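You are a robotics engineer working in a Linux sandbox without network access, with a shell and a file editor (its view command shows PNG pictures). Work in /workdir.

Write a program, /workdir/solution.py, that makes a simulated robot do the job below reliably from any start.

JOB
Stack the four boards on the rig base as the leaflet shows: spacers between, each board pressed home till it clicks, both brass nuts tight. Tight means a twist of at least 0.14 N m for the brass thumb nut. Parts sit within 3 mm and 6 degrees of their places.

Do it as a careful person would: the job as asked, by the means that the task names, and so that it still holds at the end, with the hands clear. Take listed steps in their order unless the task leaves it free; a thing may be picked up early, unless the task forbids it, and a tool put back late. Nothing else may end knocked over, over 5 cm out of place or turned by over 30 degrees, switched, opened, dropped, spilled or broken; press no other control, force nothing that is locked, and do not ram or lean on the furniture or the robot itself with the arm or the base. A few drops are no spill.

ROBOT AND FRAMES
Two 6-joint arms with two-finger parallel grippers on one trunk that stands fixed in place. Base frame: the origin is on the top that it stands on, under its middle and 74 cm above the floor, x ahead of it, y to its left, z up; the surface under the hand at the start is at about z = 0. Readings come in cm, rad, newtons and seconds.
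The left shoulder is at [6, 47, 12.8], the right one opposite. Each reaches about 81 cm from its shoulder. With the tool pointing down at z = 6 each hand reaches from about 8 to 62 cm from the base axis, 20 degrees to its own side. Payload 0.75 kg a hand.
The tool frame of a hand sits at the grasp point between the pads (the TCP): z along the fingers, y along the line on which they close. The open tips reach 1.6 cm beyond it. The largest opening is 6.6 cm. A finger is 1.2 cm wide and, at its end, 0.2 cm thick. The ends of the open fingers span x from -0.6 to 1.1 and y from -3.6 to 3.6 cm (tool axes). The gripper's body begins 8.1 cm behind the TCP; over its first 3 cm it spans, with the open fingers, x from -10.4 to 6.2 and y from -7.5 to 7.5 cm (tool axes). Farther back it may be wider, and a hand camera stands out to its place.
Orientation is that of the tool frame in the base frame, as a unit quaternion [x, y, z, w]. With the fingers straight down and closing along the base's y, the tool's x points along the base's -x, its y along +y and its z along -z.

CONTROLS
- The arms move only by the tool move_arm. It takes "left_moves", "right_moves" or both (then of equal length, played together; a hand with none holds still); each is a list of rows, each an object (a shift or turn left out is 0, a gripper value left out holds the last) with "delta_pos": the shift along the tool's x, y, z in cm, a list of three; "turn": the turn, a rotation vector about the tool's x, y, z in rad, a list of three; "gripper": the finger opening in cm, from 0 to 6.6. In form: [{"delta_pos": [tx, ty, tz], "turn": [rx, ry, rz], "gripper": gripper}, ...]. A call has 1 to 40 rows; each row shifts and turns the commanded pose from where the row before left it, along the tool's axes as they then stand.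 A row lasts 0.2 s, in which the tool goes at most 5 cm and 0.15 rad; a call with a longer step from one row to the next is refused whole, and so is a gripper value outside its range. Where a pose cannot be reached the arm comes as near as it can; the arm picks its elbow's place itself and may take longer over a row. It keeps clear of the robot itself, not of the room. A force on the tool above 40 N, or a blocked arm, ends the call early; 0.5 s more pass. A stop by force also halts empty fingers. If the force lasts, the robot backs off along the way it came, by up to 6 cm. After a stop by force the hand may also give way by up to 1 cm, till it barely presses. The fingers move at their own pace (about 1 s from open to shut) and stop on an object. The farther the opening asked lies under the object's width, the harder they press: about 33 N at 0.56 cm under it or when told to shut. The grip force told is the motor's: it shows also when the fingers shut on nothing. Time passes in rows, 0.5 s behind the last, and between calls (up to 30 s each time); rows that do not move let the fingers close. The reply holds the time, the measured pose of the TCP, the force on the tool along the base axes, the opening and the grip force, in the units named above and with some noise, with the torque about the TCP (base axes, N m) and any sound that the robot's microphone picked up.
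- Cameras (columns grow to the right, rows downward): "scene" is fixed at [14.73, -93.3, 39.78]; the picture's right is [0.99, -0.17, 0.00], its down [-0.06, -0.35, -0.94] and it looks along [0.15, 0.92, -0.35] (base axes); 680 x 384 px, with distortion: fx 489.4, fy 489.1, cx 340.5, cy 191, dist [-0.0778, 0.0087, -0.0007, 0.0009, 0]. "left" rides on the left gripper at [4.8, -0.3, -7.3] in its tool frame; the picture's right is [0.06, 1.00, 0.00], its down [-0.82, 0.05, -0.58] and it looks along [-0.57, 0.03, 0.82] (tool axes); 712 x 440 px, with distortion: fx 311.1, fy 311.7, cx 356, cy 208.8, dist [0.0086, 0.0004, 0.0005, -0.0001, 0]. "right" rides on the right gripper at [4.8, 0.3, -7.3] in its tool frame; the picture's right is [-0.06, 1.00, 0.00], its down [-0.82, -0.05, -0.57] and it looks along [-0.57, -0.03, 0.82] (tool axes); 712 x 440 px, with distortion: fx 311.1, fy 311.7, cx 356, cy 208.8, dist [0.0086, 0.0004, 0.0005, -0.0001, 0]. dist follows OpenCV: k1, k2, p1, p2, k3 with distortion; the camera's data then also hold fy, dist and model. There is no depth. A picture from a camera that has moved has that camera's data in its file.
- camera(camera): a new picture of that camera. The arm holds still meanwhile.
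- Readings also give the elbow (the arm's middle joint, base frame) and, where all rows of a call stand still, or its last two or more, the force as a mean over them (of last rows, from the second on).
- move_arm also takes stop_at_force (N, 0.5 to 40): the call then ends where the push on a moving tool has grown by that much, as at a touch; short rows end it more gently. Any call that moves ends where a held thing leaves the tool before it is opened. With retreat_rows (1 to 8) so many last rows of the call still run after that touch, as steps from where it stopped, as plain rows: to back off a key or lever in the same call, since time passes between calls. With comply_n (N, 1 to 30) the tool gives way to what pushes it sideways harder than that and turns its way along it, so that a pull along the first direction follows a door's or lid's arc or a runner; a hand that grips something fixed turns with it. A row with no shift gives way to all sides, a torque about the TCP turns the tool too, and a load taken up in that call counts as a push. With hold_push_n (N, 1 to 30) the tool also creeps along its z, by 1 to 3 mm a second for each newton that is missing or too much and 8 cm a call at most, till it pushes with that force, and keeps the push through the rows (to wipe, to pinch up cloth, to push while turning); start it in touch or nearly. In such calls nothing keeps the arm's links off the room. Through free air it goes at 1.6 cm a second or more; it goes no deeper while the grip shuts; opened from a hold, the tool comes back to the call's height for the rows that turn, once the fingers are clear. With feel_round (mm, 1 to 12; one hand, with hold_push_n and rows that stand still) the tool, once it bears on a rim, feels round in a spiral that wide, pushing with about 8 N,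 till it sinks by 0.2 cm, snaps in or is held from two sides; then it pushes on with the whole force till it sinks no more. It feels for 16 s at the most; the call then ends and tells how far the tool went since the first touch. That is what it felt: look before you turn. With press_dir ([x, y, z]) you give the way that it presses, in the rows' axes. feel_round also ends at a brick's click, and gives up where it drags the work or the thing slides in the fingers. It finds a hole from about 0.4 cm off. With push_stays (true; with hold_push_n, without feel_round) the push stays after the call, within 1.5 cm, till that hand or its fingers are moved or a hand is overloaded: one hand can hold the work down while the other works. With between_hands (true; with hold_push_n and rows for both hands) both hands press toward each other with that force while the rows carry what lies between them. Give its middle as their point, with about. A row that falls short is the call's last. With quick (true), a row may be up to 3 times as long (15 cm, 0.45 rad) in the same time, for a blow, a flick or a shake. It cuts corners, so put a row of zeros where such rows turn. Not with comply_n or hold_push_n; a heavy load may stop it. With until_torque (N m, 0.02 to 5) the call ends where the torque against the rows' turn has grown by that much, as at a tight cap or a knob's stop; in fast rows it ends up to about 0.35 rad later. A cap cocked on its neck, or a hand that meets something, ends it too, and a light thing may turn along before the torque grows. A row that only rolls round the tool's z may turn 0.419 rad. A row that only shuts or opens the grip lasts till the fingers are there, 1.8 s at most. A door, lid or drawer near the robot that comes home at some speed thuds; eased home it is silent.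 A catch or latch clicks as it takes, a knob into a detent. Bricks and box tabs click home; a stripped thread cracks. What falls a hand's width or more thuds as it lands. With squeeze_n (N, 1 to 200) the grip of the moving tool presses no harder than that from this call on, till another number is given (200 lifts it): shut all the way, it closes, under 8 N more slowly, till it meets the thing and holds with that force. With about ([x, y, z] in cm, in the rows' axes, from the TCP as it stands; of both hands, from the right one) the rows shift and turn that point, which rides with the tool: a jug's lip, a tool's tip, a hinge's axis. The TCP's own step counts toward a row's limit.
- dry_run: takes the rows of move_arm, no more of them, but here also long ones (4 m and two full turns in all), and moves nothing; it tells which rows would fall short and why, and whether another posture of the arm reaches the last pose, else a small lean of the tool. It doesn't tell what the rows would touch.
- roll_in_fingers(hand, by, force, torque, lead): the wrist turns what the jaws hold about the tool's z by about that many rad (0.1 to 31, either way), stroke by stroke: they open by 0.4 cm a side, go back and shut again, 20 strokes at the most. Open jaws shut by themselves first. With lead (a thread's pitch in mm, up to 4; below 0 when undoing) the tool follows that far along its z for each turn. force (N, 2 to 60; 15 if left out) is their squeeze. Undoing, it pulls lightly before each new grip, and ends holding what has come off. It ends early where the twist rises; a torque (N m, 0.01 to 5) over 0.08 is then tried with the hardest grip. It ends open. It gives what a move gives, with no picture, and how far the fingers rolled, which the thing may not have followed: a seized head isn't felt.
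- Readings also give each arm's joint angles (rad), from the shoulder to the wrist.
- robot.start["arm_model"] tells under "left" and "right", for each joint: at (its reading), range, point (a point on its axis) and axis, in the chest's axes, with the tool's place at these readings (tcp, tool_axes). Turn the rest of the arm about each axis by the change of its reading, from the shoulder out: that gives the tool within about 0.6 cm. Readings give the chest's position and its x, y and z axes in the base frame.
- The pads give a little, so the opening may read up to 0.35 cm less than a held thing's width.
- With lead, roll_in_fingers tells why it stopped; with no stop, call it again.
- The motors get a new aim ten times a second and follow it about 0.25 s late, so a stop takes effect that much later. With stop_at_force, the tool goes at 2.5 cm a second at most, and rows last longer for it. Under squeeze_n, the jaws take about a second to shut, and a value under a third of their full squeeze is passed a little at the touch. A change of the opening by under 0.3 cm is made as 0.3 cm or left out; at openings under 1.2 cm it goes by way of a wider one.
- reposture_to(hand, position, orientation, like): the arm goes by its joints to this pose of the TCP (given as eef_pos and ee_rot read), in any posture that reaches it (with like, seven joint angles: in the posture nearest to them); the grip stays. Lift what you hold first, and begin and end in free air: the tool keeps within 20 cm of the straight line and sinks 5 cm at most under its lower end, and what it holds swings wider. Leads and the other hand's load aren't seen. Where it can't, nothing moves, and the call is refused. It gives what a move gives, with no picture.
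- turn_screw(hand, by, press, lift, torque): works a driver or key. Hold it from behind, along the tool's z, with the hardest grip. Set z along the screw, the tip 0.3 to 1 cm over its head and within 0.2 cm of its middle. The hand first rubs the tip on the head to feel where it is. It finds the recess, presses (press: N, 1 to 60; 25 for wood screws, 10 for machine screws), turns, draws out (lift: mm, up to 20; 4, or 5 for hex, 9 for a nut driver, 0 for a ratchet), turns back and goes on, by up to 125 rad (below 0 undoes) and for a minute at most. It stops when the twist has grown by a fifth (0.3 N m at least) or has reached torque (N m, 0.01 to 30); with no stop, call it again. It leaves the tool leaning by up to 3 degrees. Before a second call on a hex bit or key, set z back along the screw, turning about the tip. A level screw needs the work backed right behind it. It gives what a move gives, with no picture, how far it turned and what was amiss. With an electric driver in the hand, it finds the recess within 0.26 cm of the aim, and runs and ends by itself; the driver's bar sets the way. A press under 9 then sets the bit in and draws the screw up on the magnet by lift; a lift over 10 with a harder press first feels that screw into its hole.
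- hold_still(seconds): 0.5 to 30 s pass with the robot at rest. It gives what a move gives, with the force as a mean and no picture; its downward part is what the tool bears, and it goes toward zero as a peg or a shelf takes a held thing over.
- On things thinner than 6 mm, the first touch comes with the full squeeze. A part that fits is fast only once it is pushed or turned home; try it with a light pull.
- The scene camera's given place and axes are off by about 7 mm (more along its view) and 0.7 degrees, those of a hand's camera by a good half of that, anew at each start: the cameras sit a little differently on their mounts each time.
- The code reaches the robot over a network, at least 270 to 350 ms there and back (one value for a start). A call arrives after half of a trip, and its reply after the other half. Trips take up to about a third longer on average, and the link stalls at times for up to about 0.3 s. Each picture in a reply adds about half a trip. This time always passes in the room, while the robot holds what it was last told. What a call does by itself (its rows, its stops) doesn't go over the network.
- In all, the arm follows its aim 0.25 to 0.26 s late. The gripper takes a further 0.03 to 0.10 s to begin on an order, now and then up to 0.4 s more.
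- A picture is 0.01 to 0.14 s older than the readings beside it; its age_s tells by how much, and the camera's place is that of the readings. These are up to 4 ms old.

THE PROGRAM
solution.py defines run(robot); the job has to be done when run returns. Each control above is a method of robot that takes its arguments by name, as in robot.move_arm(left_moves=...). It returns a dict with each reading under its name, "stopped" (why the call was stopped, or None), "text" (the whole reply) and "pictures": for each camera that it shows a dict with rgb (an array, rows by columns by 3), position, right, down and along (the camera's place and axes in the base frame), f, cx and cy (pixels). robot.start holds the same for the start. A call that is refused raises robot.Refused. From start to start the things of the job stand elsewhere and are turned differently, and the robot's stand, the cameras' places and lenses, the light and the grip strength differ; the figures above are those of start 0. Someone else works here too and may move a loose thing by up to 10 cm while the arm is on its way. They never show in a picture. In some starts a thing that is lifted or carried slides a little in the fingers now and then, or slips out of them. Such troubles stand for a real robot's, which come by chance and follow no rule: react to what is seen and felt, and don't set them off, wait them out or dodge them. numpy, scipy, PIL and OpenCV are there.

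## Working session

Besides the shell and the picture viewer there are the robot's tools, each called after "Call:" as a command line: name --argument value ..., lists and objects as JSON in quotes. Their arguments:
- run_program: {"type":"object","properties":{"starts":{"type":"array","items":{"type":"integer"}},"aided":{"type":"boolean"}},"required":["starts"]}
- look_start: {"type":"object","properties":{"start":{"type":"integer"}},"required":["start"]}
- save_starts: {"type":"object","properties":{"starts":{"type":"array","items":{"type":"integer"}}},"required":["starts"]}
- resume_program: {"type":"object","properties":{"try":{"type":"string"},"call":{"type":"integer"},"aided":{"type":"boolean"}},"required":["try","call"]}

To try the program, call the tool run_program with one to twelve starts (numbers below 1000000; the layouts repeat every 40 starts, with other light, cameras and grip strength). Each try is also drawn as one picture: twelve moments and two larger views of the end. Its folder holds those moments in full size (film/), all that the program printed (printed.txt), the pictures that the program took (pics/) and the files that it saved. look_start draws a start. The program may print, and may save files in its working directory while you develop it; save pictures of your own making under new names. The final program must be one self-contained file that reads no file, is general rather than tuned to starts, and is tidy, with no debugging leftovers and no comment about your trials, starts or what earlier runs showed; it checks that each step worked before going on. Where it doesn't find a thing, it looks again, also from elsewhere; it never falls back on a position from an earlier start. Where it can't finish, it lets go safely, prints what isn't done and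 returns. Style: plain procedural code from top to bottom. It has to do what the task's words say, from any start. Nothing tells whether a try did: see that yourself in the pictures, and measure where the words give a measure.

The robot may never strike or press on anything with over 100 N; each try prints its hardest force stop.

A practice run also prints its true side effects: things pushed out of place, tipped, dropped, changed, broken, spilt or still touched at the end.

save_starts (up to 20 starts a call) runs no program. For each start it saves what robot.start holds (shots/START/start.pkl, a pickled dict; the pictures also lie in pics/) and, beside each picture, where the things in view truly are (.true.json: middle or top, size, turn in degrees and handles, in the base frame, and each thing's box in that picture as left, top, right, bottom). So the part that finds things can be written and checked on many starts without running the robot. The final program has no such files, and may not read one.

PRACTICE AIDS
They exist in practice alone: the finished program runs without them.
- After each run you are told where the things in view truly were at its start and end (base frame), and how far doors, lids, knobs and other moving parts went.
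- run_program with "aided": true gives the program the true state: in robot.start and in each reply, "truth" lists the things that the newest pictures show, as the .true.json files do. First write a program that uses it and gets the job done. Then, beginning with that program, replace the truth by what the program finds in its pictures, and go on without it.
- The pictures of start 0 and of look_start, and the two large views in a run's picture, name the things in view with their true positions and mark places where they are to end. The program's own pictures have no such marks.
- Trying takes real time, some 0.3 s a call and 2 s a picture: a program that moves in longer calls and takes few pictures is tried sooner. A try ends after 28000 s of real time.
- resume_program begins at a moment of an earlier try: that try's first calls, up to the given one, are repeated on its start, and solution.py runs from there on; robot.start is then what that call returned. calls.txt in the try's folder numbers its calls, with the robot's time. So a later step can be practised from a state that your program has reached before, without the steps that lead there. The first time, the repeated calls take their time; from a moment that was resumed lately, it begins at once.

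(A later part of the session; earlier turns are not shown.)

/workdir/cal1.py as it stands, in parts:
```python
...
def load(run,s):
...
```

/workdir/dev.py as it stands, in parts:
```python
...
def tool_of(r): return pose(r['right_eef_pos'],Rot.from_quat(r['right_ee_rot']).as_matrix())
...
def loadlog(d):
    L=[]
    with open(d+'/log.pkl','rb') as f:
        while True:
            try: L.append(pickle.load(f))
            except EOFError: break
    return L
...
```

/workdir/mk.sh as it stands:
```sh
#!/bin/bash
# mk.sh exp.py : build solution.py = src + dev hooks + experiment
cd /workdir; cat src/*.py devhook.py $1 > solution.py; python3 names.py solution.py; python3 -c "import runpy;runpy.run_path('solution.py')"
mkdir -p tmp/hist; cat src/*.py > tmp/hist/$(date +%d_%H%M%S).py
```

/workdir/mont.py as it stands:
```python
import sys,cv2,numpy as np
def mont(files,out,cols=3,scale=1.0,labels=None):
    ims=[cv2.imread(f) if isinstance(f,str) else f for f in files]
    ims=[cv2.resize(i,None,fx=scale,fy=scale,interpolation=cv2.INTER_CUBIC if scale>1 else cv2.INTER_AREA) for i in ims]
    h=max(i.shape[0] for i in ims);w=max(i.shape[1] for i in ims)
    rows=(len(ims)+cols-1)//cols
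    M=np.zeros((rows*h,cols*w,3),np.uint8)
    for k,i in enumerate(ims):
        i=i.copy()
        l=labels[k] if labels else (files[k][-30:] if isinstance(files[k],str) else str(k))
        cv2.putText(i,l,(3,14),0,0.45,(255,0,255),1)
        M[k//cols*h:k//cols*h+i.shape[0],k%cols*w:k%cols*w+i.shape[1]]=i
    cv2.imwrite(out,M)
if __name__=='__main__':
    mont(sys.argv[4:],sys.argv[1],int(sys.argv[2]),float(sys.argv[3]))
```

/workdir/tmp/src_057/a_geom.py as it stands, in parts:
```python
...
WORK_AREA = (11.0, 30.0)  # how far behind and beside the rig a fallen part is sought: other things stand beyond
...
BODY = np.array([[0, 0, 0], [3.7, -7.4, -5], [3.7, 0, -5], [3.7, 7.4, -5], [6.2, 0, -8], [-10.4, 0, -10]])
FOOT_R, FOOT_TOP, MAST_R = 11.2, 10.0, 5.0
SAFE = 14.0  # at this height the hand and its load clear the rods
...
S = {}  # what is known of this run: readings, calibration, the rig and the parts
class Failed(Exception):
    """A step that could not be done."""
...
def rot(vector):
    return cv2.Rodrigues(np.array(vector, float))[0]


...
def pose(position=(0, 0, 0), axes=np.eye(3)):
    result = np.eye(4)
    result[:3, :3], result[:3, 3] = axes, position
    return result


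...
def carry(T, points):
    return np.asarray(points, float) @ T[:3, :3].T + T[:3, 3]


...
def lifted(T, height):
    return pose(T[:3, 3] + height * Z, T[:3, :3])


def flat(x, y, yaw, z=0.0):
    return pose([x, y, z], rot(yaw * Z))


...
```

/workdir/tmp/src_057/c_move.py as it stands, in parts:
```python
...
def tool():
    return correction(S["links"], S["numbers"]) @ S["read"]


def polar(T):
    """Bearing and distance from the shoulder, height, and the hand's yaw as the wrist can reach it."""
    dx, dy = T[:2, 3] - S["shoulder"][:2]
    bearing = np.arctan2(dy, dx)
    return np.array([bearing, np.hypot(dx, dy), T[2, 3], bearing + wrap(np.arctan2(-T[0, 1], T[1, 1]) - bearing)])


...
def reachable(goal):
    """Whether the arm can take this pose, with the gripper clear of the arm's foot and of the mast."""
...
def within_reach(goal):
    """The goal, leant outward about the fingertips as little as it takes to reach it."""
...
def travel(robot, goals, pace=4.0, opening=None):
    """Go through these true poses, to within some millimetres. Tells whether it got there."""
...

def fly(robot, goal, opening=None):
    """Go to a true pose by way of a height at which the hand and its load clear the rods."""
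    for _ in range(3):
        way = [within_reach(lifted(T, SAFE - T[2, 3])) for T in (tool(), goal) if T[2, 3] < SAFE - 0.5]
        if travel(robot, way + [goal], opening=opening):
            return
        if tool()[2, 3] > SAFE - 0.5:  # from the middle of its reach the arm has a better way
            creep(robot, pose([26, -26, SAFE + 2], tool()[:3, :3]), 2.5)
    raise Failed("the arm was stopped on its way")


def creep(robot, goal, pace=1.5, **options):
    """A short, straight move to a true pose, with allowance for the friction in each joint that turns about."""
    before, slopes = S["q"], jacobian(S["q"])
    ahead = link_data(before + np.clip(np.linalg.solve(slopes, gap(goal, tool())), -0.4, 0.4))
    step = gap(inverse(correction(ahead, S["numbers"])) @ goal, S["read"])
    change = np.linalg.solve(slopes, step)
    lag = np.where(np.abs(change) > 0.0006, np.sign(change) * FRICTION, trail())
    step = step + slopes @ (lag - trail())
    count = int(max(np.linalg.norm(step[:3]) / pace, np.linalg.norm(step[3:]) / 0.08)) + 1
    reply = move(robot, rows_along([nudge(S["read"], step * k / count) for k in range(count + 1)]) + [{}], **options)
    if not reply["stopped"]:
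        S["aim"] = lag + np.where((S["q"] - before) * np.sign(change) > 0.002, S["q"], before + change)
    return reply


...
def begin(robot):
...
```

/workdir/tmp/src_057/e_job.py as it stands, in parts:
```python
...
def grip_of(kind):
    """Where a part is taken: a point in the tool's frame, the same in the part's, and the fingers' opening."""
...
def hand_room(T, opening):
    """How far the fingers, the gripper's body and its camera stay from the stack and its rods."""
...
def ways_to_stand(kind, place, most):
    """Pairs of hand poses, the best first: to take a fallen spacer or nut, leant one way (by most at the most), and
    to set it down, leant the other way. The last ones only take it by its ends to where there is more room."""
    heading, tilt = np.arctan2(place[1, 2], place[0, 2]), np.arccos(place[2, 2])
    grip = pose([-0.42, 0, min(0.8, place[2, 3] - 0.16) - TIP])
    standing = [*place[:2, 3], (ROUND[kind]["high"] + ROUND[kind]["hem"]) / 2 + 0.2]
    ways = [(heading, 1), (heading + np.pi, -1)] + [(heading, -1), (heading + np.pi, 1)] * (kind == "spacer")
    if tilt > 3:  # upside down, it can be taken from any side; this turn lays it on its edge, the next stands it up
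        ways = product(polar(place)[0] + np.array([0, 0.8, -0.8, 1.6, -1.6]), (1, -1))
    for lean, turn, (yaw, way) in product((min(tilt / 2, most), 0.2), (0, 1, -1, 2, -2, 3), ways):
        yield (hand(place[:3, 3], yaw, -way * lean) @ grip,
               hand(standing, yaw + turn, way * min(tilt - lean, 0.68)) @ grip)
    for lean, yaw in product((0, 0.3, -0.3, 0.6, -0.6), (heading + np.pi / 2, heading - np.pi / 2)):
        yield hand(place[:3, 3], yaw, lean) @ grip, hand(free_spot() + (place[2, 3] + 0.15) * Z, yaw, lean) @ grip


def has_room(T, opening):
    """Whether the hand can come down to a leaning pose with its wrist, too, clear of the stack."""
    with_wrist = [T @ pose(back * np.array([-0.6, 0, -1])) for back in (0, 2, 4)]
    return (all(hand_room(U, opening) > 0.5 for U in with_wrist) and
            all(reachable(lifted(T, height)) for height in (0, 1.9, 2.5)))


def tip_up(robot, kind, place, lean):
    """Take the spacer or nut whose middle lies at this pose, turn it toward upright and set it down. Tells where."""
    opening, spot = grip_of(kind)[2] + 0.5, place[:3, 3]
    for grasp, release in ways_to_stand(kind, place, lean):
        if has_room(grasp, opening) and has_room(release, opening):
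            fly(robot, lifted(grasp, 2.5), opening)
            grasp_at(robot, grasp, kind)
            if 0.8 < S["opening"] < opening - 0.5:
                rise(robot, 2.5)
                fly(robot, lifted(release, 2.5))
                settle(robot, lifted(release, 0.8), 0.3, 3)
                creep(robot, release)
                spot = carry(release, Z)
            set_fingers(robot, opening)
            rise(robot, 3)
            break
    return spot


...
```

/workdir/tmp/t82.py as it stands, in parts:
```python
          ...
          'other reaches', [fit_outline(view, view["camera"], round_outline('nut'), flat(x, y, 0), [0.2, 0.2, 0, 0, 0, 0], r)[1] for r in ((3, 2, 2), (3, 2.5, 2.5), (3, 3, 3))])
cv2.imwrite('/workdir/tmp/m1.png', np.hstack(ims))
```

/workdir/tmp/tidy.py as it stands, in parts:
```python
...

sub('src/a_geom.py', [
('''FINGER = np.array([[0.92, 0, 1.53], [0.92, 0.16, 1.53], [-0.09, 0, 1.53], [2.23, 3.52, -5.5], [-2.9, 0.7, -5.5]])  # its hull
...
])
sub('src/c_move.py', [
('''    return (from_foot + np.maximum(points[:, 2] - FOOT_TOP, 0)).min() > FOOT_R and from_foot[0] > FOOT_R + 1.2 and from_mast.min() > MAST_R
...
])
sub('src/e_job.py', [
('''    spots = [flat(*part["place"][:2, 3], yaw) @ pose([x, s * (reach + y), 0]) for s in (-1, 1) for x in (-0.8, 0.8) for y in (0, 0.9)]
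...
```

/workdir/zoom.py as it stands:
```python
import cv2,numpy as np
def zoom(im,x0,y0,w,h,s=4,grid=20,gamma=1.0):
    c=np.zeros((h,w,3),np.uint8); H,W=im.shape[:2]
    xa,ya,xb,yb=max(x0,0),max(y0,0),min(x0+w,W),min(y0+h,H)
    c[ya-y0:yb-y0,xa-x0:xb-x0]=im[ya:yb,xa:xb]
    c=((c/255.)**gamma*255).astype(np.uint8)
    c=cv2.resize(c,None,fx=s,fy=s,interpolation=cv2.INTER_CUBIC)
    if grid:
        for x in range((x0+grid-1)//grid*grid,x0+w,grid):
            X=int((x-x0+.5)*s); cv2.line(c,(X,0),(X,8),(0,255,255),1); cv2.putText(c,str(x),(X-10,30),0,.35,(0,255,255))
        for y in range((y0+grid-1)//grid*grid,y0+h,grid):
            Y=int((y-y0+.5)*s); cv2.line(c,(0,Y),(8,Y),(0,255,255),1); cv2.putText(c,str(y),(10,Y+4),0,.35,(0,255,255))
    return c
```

```bash
cd /workdir && python3 - <<'EOF'
import re
p='src/c_move.py'; s=open(p).read()
old=s[s.index("def fly(robot"):s.index("def creep(robot")]
new='''def overhead(T):
    """The pose at the safe height by which the hand comes to T or leaves it: above T, but off the arm's shoulder."""
    bearing, distance, height, _ = polar(T)
    outward = max(SHOULDER_R - distance, 0) * np.array([np.cos(bearing), np.sin(bearing)])
    return within_reach(pose([*outward, SAFE - height]) @ T)


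def fly(robot, goal, opening=None):
    """Go to a true pose by way of a height at which the hand and its load clear the rods."""
    for _ in range(4):
        way = [overhead(T) for T in (tool(), goal) if T[2, 3] < SAFE - 0.5]
        if travel(robot, way + [goal], opening=opening):
            return
        if tool()[2, 3] < SAFE - 0.5:
            creep(robot, tool() @ pose(-3 * Z))
        else:  # from the middle of its reach the arm has a better way
            creep(robot, pose([26, -26, SAFE + 2], tool()[:3, :3]), 2.5)
    raise Failed("the arm was stopped on its way")


'''
open(p,'w').write(s.replace(old,new))
p='src/a_geom.py'; s=open(p).read()
assert "FOOT_R, FOOT_TOP, MAST_R = 11.2, 10.0, 5.0" in s
open(p,'w').write(s.replace("FOOT_R, FOOT_TOP, MAST_R = 11.2, 10.0, 5.0","FOOT_R, FOOT_TOP, SHOULDER_R, MAST_R = 11.2, 10.0, 18.0, 5.0"))
p='src/e_job.py'; s=open(p).read()
old='''    for lean, yaw in product((0, 0.3, -0.3, 0.6, -0.6), (heading + np.pi / 2, heading - np.pi / 2)):
        yield'''
new='''    for skew, lean, turn in product(np.radians([90, 0, 45, -45]), (0, 0.3, -0.3, 0.6, -0.6), (0, np.pi)):
        yaw = heading + skew + turn
        yield'''
assert old in s
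s=s.replace(old,new).replace("The last ones only take it by its ends to where there is more room.","The last ones only move it, as it lies, to where there is more room.")
open(p,'w').write(s)
EOF
cat > tmp/cover.py <<'EOF'
import sys; sys.path.insert(0,'/workdir')
import dev; from dev import *
class R: pass
R.start = pickle.load(open('/workdir/shots/4418/start.pkl','rb')); begin(R); S['level'] = 4
def first(kind, place):
    opening = grip_of(kind)[2] + 0.5
    W = list(ways_to_stand(kind, place, 0.6))
    for k, (g, r) in enumerate(W):
        if has_room(g, opening) and has_room(r, opening):
            j = k - (len(W) - 40); return 't' if j < 0 else 'erdd'[j // 10]
    return '#'
S['rig'] = flat(35.67, -21.68, 0)
print('4090:', first('nut', flat(28.02, -19.89, -0.17, 1.18) @ pose(axes=rot(np.pi / 2 * Y))))
for rig in ((35.5, -22), (30.5, -27)):
    S['rig'] = flat(*rig, 0); print(rig)
    for dx, dy in [(-6, 0), (-6, 5), (-6, -5), (-8, 0), (-10, 0), (0, 8.3), (0, -8.3), (-3, 10), (-3, -10), (6, 0), (8, 4), (-13, -8)]:
        print((dx, dy), ''.join(first('nut', flat(rig[0] + dx, rig[1] + dy, h, 1.18) @ pose(axes=rot(np.pi / 2 * Y))) for h in np.arange(12) * np.pi / 6), flush=True)
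EOF
time OMP_NUM_THREADS=1 python3 tmp/cover.py; cat exp/drops.tpl; cat exp/e21.py | head -5
```

```text
4090: r
(35.5, -22)
(-6, 0) rreeertteeer
(-6, 5) reeetttteeer
(-6, -5) rreeetttteee
(-8, 0) reeettttteer
(-10, 0) reeettttteee
(0, 8.3) eetttdeedrrd
(0, -8.3) eerrreeettte
(-3, 10) eetttteeerre
(-3, -10) eerreeetttte
(6, 0) ttdeddrddedd
(8, 4) tttederdeedt
(-13, -8) tttttttttttt
(30.5, -27)
(-6, 0) rreeertteeer
(-6, 5) reeetttteeer
(-6, -5) rreeetttteee
(-8, 0) reeettttteer
(-10, 0) reeettttteee
(0, 8.3) eetttdeedrrd
(0, -8.3) eerrreeettte
(-3, 10) eetttteeerre
(-3, -10) eerreeetttte
(6, 0) tddeddrddedd
(8, 4) tttederdeedt
(-13, -8) ttetrrteetrt

def run(robot):
    robot = restore(robot, 'RUN', CALL)
    rng = np.random.default_rng(SEED)
    def odd(): return [(t['centre'], t['tilt']) for t in robot.truth if 'spacer' in t['name'] and t['centre'][2] < 1.5]
    S['parts'] = [p for p in S['parts'] if p['kind'] != 'spacer'] + known('spacer')[:1]
    try:
        for k in range(DROPS + 1):
            n0 = robot.n
            try: held = pick(robot, 'spacer')
            except Lost:
                at = tool(); set_fingers(robot, 2.5); rise(robot, 2); seek_again(robot, at); LOG('== slipped', odd()); continue
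            LOG(robot.n, '== PICKED after', robot.n - n0)
            if k == DROPS: put_back(robot); break
            while True:
                p = S['rig'][:3, 3] + [rng.uniform(-19, -7), rng.uniform(-12, 12), rng.uniform(4, 7)]
                goal = hand(p, polar(pose(p))[0] + rng.uniform(-2, 2), rng.choice([-1, 1]) * rng.uniform(0.4, 0.7))
                if has_room(goal, 3.5) and min(apart(q, goal) for q in S['parts']) > 2.5: break
            fly(robot, goal); set_fingers(robot, 2.5); rise(robot, 3)
            seek_again(robot, pose(p + [*rng.uniform(-3, 3, 2), 0])); S['missed'] = S['missed'][-1:]
            LOG(robot.n, '== DROPPED from', p, odd(), 'known', len(known('spacer')))
    except Exception: LOG('== FAIL', traceback.format_exc()[-70:].strip(), odd())
    snap(robot)

def run(robot):
    robot = restore(robot, '037_start1538', 256)
    rng = np.random.default_rng(2)
    def odd(): return [(t['centre'], t['tilt']) for t in robot.truth if 'spacer' in t['name'] and t['centre'][2] < 1.5]
real	0m15.679s
user	0m15.594s
sys	0m0.060s
```

```bash
cd /workdir && python3 - <<'EOF'
p='src/e_job.py'; s=open(p).read()
old=s[s.index("def has_room"):s.index("def tip_up")]
new='''def has_room(T, opening):
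    """Whether the hand can come down to a leaning pose, clear of the stack and of what stands behind it."""
    with_wrist = [T @ pose(back * np.array([-0.6, 0, -1])) for back in (0, 2, 4)]
    behind = carry(T, BODY)[:, 0].max() - S["rig"][0, 3]
    return (all(hand_room(U, opening) > 0.5 for U in with_wrist) and behind < WORK_AREA[0] + 6 and
            all(reachable(lifted(T, height)) for height in (0, 1.9, 2.5)))


'''
open(p,'w').write(s.replace(old,new))
EOF
OMP_NUM_THREADS=1 python3 tmp/cover.py | head -14; ./mk.sh exp/none.py
```

```text
4090: r
(35.5, -22)
(-6, 0) rreeertteeer
(-6, 5) reeetttteeer
(-6, -5) rreeetttteee
(-8, 0) reeettttteer
(-10, 0) reeettttteee
(0, 8.3) eetttdeedrrd
(0, -8.3) eerrreeettte
(-3, 10) eetttteeerre
(-3, -10) eerreeetttte
(6, 0) rddeddrddedd
(8, 4) rdeederdeede
(-13, -8) tttttttttttt
undefined: [] unused: ['copy', 'own', 'restore', 'time']Traceback (most recent call last):
  File "/workdir/tmp/cover.py", line 17, in <module>
    print((dx, dy), ''.join(first('nut', flat(rig[0] + dx, rig[1] + dy, h, 1.18) @ pose(axes=rot(np.pi / 2 * Y))) for h in np.arange(12) * np.pi / 6), flush=True)
    ~~~~~^^^^^^^^^^^^^^^^^^^^^^^^^^^^^^^^^^^^^^^^^^^^^^^^^^^^^^^^^^^^^^^^^^^^^^^^^^^^^^^^^^^^^^^^^^^^^^^^^^^^^^^^^^^^^^^^^^^^^^^^^^^^^^^^^^^^^^^^^^^^^^^^^^^^^^^^^
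BrokenPipeError: [Errno 32] Broken pipe
Exception ignored on flushing sys.stdout:
BrokenPipeError: [Errno 32] Broken pipe
```

Call:
run_program --starts '[4090,4418,3391]' --aided true

```text
start 4090: the program ran to its end; ended at 956 s after 499 calls; force stops 0; side effects: none; picture: runs/063_start4090/film.png
truly, at the start (base frame, cm): nylon spacer middle [21.6, -19.0, 0.8], turned -91.0 degrees; nylon spacer middle [26.1, -26.7, 0.8], turned -92.0 degrees; nylon spacer middle [22.2, -9.7, 0.8], turned -75.0 degrees; nylon spacer middle [27.6, -32.7, 0.8], turned -108.0 degrees; nylon spacer middle [13.7, -14.3, 0.8], turned -80.0 degrees; nylon spacer middle [30.2, -45.1, 0.8], turned -111.0 degrees; nylon spacer middle [15.7, -3.6, 0.8], turned -55.0 degrees; nylon spacer middle [24.3, -39.0, 0.8], turned -99.0 degrees; green rig board middle [44.6, -37.5, 1.1], turned -93.0 degrees; red rig board middle [32.1, -5.6, 1.1], turned -94.0 degrees; blue rig board middle [36.2, -37.5, 1.1], turned -78.0 degrees; white rig board middle [42.6, -4.9, 1.1], turned -104.0 degrees; brass thumb nut middle [21.7, -26.5, 0.9], turned -112.0 degrees; brass thumb nut middle [25.2, -21.7, 0.9], turned -76.0 degrees; thumb nut middle [28.0, 36.2, 11.4], turned -90.0 degrees; processor card middle [28.0, 33.2, 6.6], turned -90.0 degrees
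truly, at the end (base frame, cm): nylon spacer middle [34.8, -26.1, 4.3], turned -136.0 degrees; nylon spacer middle [34.9, -26.0, 6.0], turned -125.0 degrees; green rig board middle [35.5, -21.9, 3.5], turned -90.0 degrees; red rig board middle [35.5, -21.9, 5.2], turned -90.0 degrees; blue rig board middle [35.5, -21.9, 6.9], turned -90.0 degrees; white rig board middle [35.5, -21.9, 8.6], turned -90.0 degrees; brass thumb nut middle [34.9, -17.7, 9.5], turned 180.0 degrees; brass thumb nut middle [34.8, -26.1, 9.5], turned -103.0 degrees; thumb nut middle [28.0, 36.2, 11.4], turned -90.0 degrees; processor card middle [28.0, 33.2, 6.6], turned -90.0 degrees; card stand middle [27.0, 44.0, 2.2], turned -90.0 degrees; cage lid middle [28.0, 29.0, 11.5], turned -90.0 degrees; new card middle [28.0, 30.4, 6.6], turned -90.0 degrees; program card middle [28.0, 27.6, 6.6], turned -90.0 degrees; card cage middle [28.0, 29.0, 5.8], turned -90.0 degrees; serial card middle [28.0, 24.8, 6.6], turned -90.0 degrees
The nut on the right rod is tightened with a twist of 0.39 N m.
The nut on the left rod is tightened with a twist of 0.30 N m.
The four boards are stacked and clicked home, and both nuts are tight.

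start 4418: the program ran to its end; ended at 509 s after 283 calls; force stops 0; side effects: stack spacer is still touched; picture: runs/063_start4418/film.png
truly, at the start (base frame, cm): nylon spacer middle [20.7, -22.0, 0.8], turned -64.0 degrees; nylon spacer middle [19.9, -34.2, 0.8], turned -122.0 degrees; nylon spacer middle [14.9, -20.8, 0.8], turned 165.0 degrees; nylon spacer middle [20.6, -38.1, 0.8], turned -58.0 degrees; nylon spacer middle [17.0, -8.0, 0.8], turned -21.0 degrees; nylon spacer middle [16.0, -39.5, 0.8], turned -78.0 degrees; nylon spacer middle [16.2, -12.7, 0.8], turned -111.0 degrees; nylon spacer middle [34.7, -53.4, 0.8], turned -51.0 degrees; green rig board middle [37.7, -42.1, 1.1], turned -77.0 degrees; red rig board middle [28.2, -7.8, 1.1], turned -76.0 degrees; blue rig board middle [28.3, -41.5, 1.1], turned -99.0 degrees; white rig board middle [38.8, -10.8, 1.1], turned -92.0 degrees; brass thumb nut middle [16.8, -27.7, 0.9], turned -100.0 degrees; brass thumb nut middle [20.9, -29.4, 0.9], turned -90.0 degrees; thumb nut middle [23.0, 31.2, 11.4], turned -90.0 degrees; leaflet middle [57.0, -32.4, 13.3], turned -84.0 degrees
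truly, at the end (base frame, cm): nylon spacer middle [10.3, -33.0, 0.6], turned -130.0 degrees; nylon spacer middle [16.6, -38.4, 7.0], turned -77.0 degrees; green rig board middle [30.5, -27.0, 3.5], turned -90.0 degrees; red rig board middle [30.5, -27.0, 5.2], turned -90.0 degrees; blue rig board middle [30.5, -27.0, 6.9], turned -90.0 degrees; white rig board middle [38.8, -10.8, 1.1], turned -92.0 degrees; brass thumb nut middle [16.8, -27.7, 0.9], turned -100.0 degrees; brass thumb nut middle [20.9, -29.4, 0.9], turned -90.0 degrees; rig base middle [30.5, -27.0, 4.8], turned -90.0 degrees; thumb nut middle [23.0, 31.2, 11.4], turned -90.0 degrees; processor card middle [23.0, 28.2, 6.6], turned -90.0 degrees; card stand middle [22.0, 39.0, 2.2], turned -90.0 degrees; cage lid middle [23.0, 24.0, 11.5], turned -90.0 degrees; new card middle [23.0, 25.4, 6.6], turned -90.0 degrees; leaflet middle [59.0, 24.0, 13.3], turned -90.0 degrees; program card middle [23.0, 22.6, 6.6], turned -90.0 degrees
Stopped, because the arm was stopped on its way. Not done: spacer on the right rod, spacer on the left rod, white board, nut on the right rod, nut on the left rod
The hand could not be taken clear: the arm was stopped on its way

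start 3391: the program ran to its end; ended at 962 s after 501 calls; force stops 0; side effects: none; picture: runs/063_start3391/film.png
truly, at the start (base frame, cm): nylon spacer middle [14.2, -25.1, 0.8], turned -122.0 degrees; nylon spacer middle [26.6, -31.7, 0.8], turned -19.0 degrees; nylon spacer middle [17.8, -38.3, 0.8], turned 119.0 degrees; nylon spacer middle [21.8, -45.9, 0.8], turned -116.0 degrees; green rig board middle [36.9, -37.4, 1.1], turned -77.0 degrees; red rig board middle [27.8, -5.0, 1.1], turned -97.0 degrees; blue rig board middle [27.5, -40.4, 1.1], turned -93.0 degrees; white rig board middle [39.7, -1.8, 1.1], turned -77.0 degrees; brass thumb nut middle [16.2, -19.2, 0.9], turned -99.0 degrees; brass thumb nut middle [20.8, -23.1, 0.9], turned 171.0 degrees; thumb nut middle [23.0, 36.2, 11.4], turned -90.0 degrees; processor card middle [23.0, 33.2, 6.6], turned -90.0 degrees; cage lid middle [23.0, 29.0, 11.5], turned -90.0 degrees; card stand middle [22.0, 44.0, 2.2], turned -90.0 degrees; new card middle [23.0, 30.4, 6.6], turned -90.0 degrees; leaflet middle [59.0, 29.0, 13.3], turned -90.0 degrees
truly, at the end (base frame, cm): nylon spacer middle [29.9, -26.2, 6.0], turned 133.0 degrees; nylon spacer middle [29.9, -26.2, 7.7], turned 175.0 degrees; nylon spacer middle [29.9, -26.2, 4.3], turned 92.0 degrees; nylon spacer middle [29.9, -26.2, 2.6], turned -122.0 degrees; green rig board middle [30.5, -22.0, 3.5], turned -90.0 degrees; red rig board middle [30.5, -22.0, 5.2], turned -90.0 degrees; blue rig board middle [30.5, -22.0, 6.9], turned -90.0 degrees; white rig board middle [30.5, -22.0, 8.6], turned -90.0 degrees; brass thumb nut middle [29.9, -17.8, 9.5], turned -169.0 degrees; brass thumb nut middle [29.9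, -26.2, 9.5], turned 159.0 degrees; thumb nut middle [23.0, 36.2, 11.4], turned -90.0 degrees; processor card middle [23.0, 33.2, 6.6], turned -90.0 degrees; cage lid middle [23.0, 29.0, 11.5], turned -90.0 degrees; card stand middle [22.0, 44.0, 2.2], turned -90.0 degrees; new card middle [23.0, 30.4, 6.6], turned -90.0 degrees; rig base middle [30.5, -22.0, 4.8], turned -90.0 degrees
The nut on the right rod is tightened with a twist of 0.35 N m.
The nut on the left rod is tightened with a twist of 0.26 N m.
The four boards are stacked and clicked home, and both nuts are tight.
```

```bash
cd /workdir && cp tmp/final_057.py solution.py; for d in runs/063_*; do echo == $d; grep -E '^\S|!' $d/trace.txt | grep -v "snap\|twist\|torque\|touch\|push" | cut -c1-150 | tail -n 14; done
```

```text
== runs/063_start3391
113 put_on spacer -1 t 204.0
136 put_on spacer 1 t 240.0
157 put_on red 0 t 274.4
184 put_on spacer -1 t 319.7
202 put_on spacer 1 t 348.4
219 put_on blue 0 t 376.6
247 put_on spacer -1 t 424.6
264 put_on spacer 1 t 451.5
280 put_on white 0 t 478.9
309 put_on nut -1 t 529.7
328 tighten -1 t 558.7
407 put_on nut 1 t 745.4
425 tighten 1 t 777.8
end 501
== runs/063_start4090
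100 put_on spacer -1 t 181.5
118 put_on spacer 1 t 209.5
139 put_on red 0 t 240.7
165 put_on spacer -1 t 285.9
183 put_on spacer 1 t 313.8
202 put_on blue 0 t 344.7
230 put_on spacer -1 t 392.4
248 put_on spacer 1 t 420.2
266 put_on white 0 t 450.4
294 put_on nut -1 t 498.3
310 tighten -1 t 523.6
386 put_on nut 1 t 706.4
407 tighten 1 t 741.3
end 499
== runs/063_start4418
32 put_on spacer -1 t 65.7
56 put_on spacer 1 t 105.0
77 put_on green 0 t 139.7
103 put_on spacer -1 t 187.4
120 put_on spacer 1 t 216.8
137 put_on red 0 t 246.8
168 put_on spacer -1 t 300.6
189 put_on spacer 1 t 333.7
207 put_on blue 0 t 365.2
257 put_on spacer -1 t 455.3
end 283
```

```bash
cd /workdir && cat > tmp/calls.py <<'EOF'
import sys; sys.path.insert(0,'/workdir')
import dev; from dev import *
import re
L = loadlog('runs/' + sys.argv[1]); a, b = int(sys.argv[2]), int(sys.argv[3])
S['shoulder'] = np.array([6., -47, 12.8])
for e in L:
    if e[0] == 'call' and a <= e[1] <= b and 'right_eef_pos' in e[4]:
        r = e[4]; T = tool_of(r); p = polar(T); m = re.search(r'out of reach.*?\((.*)\)', r['text'])
        bz = np.array([np.cos(p[0]), np.sin(p[0]), 0])
        print(e[1], len(e[3].get('right_moves', [])), 'b%.2f r%.1f z%.1f dy%.2f lean%.2f' % (p[0], p[1], p[2], p[3] - p[0], np.arcsin(T[:3, 2] @ bz)), 'op', r['right_opening'], r.get('heard') or '', (r['stopped'] or '')[:40], m.group(1)[:80] if m else '')
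EOF
python3 tmp/calls.py 063_start4418 207 283; awk '$1>=207' runs/063_start4418/trace.txt | cut -c1-130 | grep -v "^ *[0-9]* rig" | head -40
```

```text
208 17 b0.15 r22.6 z8.0 dy1.29 lean-0.01 op 6.6   
210 3 b0.26 r23.0 z4.5 dy1.19 lean0.00 op 6.6   
211 2 b0.26 r23.2 z4.0 dy1.20 lean-0.00 op 6.6   
212 4 b0.26 r23.2 z1.8 dy1.18 lean0.00 op 6.6   
213 1 b0.26 r23.2 z1.8 dy1.19 lean-0.00 op 5.5   
214 3 b0.26 r23.4 z4.3 dy1.18 lean-0.00 op 5.49   
215 13 b1.20 r18.0 z20.6 dy0.39 lean-0.00 op 5.49   
217 10 b0.69 r32.0 z12.4 dy0.90 lean-0.02 op 5.49   
219 2 b0.69 r32.0 z11.1 dy0.90 lean-0.01 op 5.49   
220 2 b0.69 r32.1 z10.5 dy0.89 lean-0.00 op 5.49   
221 2 b0.69 r32.0 z10.7 dy0.89 lean-0.00 op 5.49   
222 2 b0.69 r32.2 z10.6 dy0.90 lean-0.00 op 5.49   
223 2 b0.69 r31.9 z10.7 dy0.90 lean0.00 op 5.49   
224 7 b0.69 r32.0 z9.5 dy0.90 lean-0.01 op 5.49   
226 13 b0.26 r23.3 z4.7 dy1.17 lean0.01 op 5.49   
227 5 b0.27 r23.3 z2.0 dy1.19 lean-0.01 op 5.49   
228 1 b0.27 r23.2 z1.9 dy1.20 lean-0.01 op 6.59   
229 3 b0.27 r23.3 z5.0 dy1.19 lean-0.00 op 6.59   
230 12 b0.66 r31.2 z23.7 dy0.03 lean-0.01 op 6.59   
232 11 b0.15 r22.6 z8.5 dy1.30 lean0.00 op 6.59   
234 3 b0.27 r23.2 z4.3 dy1.20 lean-0.00 op 6.59   
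235 2 b0.27 r23.4 z4.0 dy1.20 lean-0.00 op 6.59   
236 4 b0.27 r23.4 z1.7 dy1.20 lean0.00 op 6.59   
237 1 b0.27 r23.4 z1.7 dy1.20 lean0.00 op 5.49   
238 3 b0.27 r23.4 z4.4 dy1.20 lean0.01 op 5.49   
239 13 b1.18 r18.5 z20.4 dy0.40 lean-0.00 op 5.49   
241 10 b0.69 r31.9 z12.3 dy0.90 lean-0.01 op 5.49   
243 2 b0.69 r32.1 z10.9 dy0.90 lean0.00 op 5.49   
244 2 b0.69 r32.1 z10.7 dy0.90 lean0.00 op 5.49   
245 5 b0.69 r32.1 z9.6 dy0.91 lean0.01 op 5.49   
247 3 b0.69 r32.1 z7.9 dy0.90 lean0.00 op 5.49   
248 1 b0.69 r32.1 z8.0 dy0.90 lean0.00 op 6.59   
249 4 b0.69 r32.3 z12.1 dy0.89 lean0.01 op 6.59   
250 3 b0.69 r32.5 z13.8 dy0.89 lean0.00 op 6.59   
252 1 b0.70 r32.6 z13.8 dy0.89 lean0.00 op 1.93   
253 4 b0.69 r32.1 z10.1 dy0.90 lean-0.00 op 1.93   
254 2 b0.69 r32.1 z9.5 dy0.91 lean-0.00 op 1.93   
255 8 b0.69 r32.1 z8.9 dy0.90 lean0.00 op 1.94 snap  
256 3 b0.69 r31.8 z11.1 dy0.90 lean-0.02 op 1.93   
257 2 b0.69 r32.1 z11.9 dy0.90 lean0.00 op 1.93   
258 15 b0.70 r16.8 z6.6 dy0.37 lean-0.45 op 2.53   
260 3 b0.67 r13.7 z3.6 dy0.42 lean-0.45 op 2.53   
261 2 b0.65 r13.6 z3.2 dy0.44 lean-0.45 op 2.53   
262 4 b0.64 r13.4 z2.0 dy0.45 lean-0.45 op 2.47   
263 2 b0.63 r13.4 z1.6 dy0.45 lean-0.45 op 2.51   
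264 1 b0.66 r13.2 z1.6 dy0.41 lean-0.46 op 1.05   
265 3 b0.66 r13.7 z3.9 dy0.41 lean-0.44 op 1.03   
266 17 b0.57 r29.1 z12.1 dy-0.56 lean-0.45 op 1.03   
268 17 b0.67 r13.6 z4.9 dy0.41 lean-0.46 op 1.03   row 16: the arm would meet the robot's body; short by 0.4 cm and 0.0 rad
269 4 b0.70 r14.6 z7.5 dy0.37 lean-0.46 op 1.03   
270 9 b0.67 r13.7 z5.1 dy0.40 lean-0.47 op 1.03   row 8: the arm would meet the robot's body; short by 0.7 cm and 0.0 rad
271 3 b0.70 r14.5 z7.3 dy0.37 lean-0.50 op 1.03   
272 9 b0.67 r13.6 z6.0 dy0.39 lean-0.47 op 1.03   row 8: the arm would meet the robot's body; short by 1.7 cm and 0.0 rad
273 4 b0.70 r14.8 z8.4 dy0.36 lean-0.49 op 1.03   
274 9 b0.65 r13.6 z5.2 dy0.41 lean-0.46 op 1.03   row 8: the arm would meet the robot's body; short by 1.0 cm and 0.0 rad
275 3 b0.69 r14.6 z7.5 dy0.37 lean-0.49 op 1.03   
276 9 b0.65 r13.6 z5.3 dy0.42 lean-0.46 op 1.03   row 8: the arm would meet the robot's body; short by 1.0 cm and 0.0 rad
277 3 b0.68 r14.6 z7.5 dy0.38 lean-0.49 op 1.03   
278 9 b0.66 r13.6 z5.0 dy0.41 lean-0.47 op 1.03   row 8: the arm would meet the robot's body; short by 0.7 cm and 0.0 rad
279 3 b0.69 r14.6 z7.2 dy0.37 lean-0.50 op 1.03   
280 9 b0.66 r13.6 z5.8 dy0.40 lean-0.47 op 1.03   row 8: the arm would meet the robot's body; short by 1.6 cm and 0.0 rad
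281 4 b0.69 r14.7 z8.2 dy0.37 lean-0.48 op 1.03   
282 9 b0.66 r13.6 z5.6 dy0.40 lean-0.46 op 1.03   row 8: the arm would meet the robot's body; short by 1.3 cm and 0.0 rad
283 3 b0.68 r14.6 z7.8 dy0.37 lean-0.49 op 1.03   
   207 spacer 12
207 put_on blue 0 t 365.2
   216 load 0.89 71 [ 0.8  0.9  0.1 -0.1  0.1  0.1]
   218 load 0.94 75 [-0. -0. -0.  0.  0.  0.]
   223 aligned [ 0.8  1.2 -1.2 -0.   0.2 -0. ] F [5.7, 6.5, -1.5] Tz -0.07
   224 down [ 0.4  0.9  7.9  0.3 -0.3 -0.3] F [-2.1, -0.8, 1.1] Tz -0.12
   225 load 0.81 66 [-0.1  0.  -0.6 -0.1  5.7  0.1]
   225 PUT BACK F [-2.1, -0.8, 1.1] Tz -0.12
   240 load 0.88 67 [ 1.2  0.8  0.1 -0.3  0.   0. ]
   242 load 0.93 71 [ 0.   0.  -0.   0.2  0.   0. ]
   244 aligned [ 0.7  0.5 -1.8  0.2 -0.  -0.1] F [0.7, -0.3, 3.5] Tz -0.12
   245 down [ 0.5  0.1  6.2  0.1  0.1 -0.4] F [-0.7, 0.8, 3.1] Tz -0.03
   246 load 0.86 65 [-0.  0.  0. -0.  0. -0.]
   247 seated [ 0.3  0.2 -5.4  0.1 -0.2  0.2] F [0.2, 0.5, 8.1] Tz 0.18
   251 board 0.89 63 [ 0.1 -0.3  0.4  0.3  0.1  0.5]
   255 pressed 15 0 1 [-0.4 -0.3 -4.6 -0.1  0.2  0.1] F [-4.2, -2.0, 14.0] Tz 0.06
257 put_on spacer -1 t 455.3
   259 round 0.90 36 [0.03 0.05 0.01]
   267 load 0.00 0 [-6.  0.  0.  0.  0.  0.]
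   267 PUT BACK F [0.4, 0.6, 3.6] Tz -0.02
end 283
```

```bash
cd /workdir && awk '$1<207' runs/063_start4418/trace.txt | cut -c1-110 | grep -v "^ *[0-9]* \(rig\|calibration\|aligned\|down\|seated\|pressed\)" | head -70; cat > tmp/vm.py <<'EOF'
import sys; sys.path.insert(0,'/workdir')
import dev; from dev import *
L = loadlog('runs/' + sys.argv[1]); ns = [int(n) for n in sys.argv[2:]]
ims = []
for e in L:
    if e[0] == 'view' and e[1] in ns:
        im = cv2.imdecode(e[2]['rgb'], 1)[:, :, ::-1].copy(); cv2.putText(im, f'{e[1]} {e[3]}', (5, 20), 0, 0.6, (0, 255, 255), 2); ims.append(im)
while len(ims) % 2: ims.append(ims[0] * 0)
cv2.imwrite('tmp/m1.png', np.vstack([np.hstack(ims[k:k + 2]) for k in range(0, len(ims), 2)]))
print([(e[1], e[3]) for e in L if e[0] == 'view' and min(ns) - 30 < e[1] < max(ns)])
EOF
python3 tmp/vm.py 063_start4418 259 267
```

```text
32 put_on spacer -1 t 65.7
   34 round 0.85 34 [ 0.01 -0.04  0.03]
   42 load 1.00 30 [-0.7  0.8  0.8  0.2  2.  -0. ]
   56 spacer 12
56 put_on spacer 1 t 105.0
   58 round 0.00 0 [0. 0. 0.]
   58 round 0.17 8 [ 0.04  0.06 -0.01]
   58 MISSED spacer F [0.0, -0.5, 3.0] Tz 0.05
   62 round 0.82 33 [-0.01  0.01  0.02]
   69 load 0.73 24 [-0.5  0.9  0.1  0.1 -0.9  0. ]
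   77 spacer 12
77 put_on green 0 t 139.7
   86 load 0.91 77 [-0.8  0.8 -0.   0.2 -0.3  0.2]
   88 load 0.90 77 [-0.   0.  -0.  -0.2  0.  -0.1]
   92 load 0.84 72 [ 0.   0.  -0.   0.1 -0.   0. ]
   97 board 0.86 75 [ 0.3  0.3 -0.   0.4  0.1  0. ]
  ! 101 move_arm snap  0.0
103 put_on spacer -1 t 187.4
   105 round 0.85 34 [-0.02 -0.    0.04]
   112 load 0.73 24 [ 0.1  0.9  0.1 -0.1 -0.9  0. ]
   120 spacer 12
120 put_on spacer 1 t 216.8
   122 round 0.88 35 [ 0.01 -0.04  0.01]
   129 load 0.97 31 [ 0.1  0.8  0.9  0.2  2.2 -0. ]
   137 spacer 12
137 put_on red 0 t 246.8
   150 load 0.86 68 [ 1.   0.9 -0.2 -0.3 -0.1  0.1]
   152 load 0.94 74 [-0.   0.  -0.   0.2 -0.   0. ]
   157 load 0.85 67 [ 0. -0. -0. -0. -0.  0.]
   162 board 0.89 63 [ 0.  -0.2  0.3  0.1 -0.1  0.1]
  ! 166 move_arm snap  1.74
168 put_on spacer -1 t 300.6
   170 round 0.90 36 [-0.01  0.01  0.02]
   178 load 0.84 27 [ 0.4  0.8 -0.  -0.1 -0.7  0. ]
   189 spacer 12
189 put_on spacer 1 t 333.7
   191 round 0.90 36 [-0.02 -0.03  0.01]
   199 load 1.00 35 [ 1.3  0.8  0.8  0.3  4.9 -0. ]
  ! 255 move_arm snap  1.94
[(231, 'locate_rig'), (233, 'pick'), (240, 'hover'), (242, 'hover'), (246, 'put_on'), (251, 'is_in_place'), (259, 'pick')]
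```

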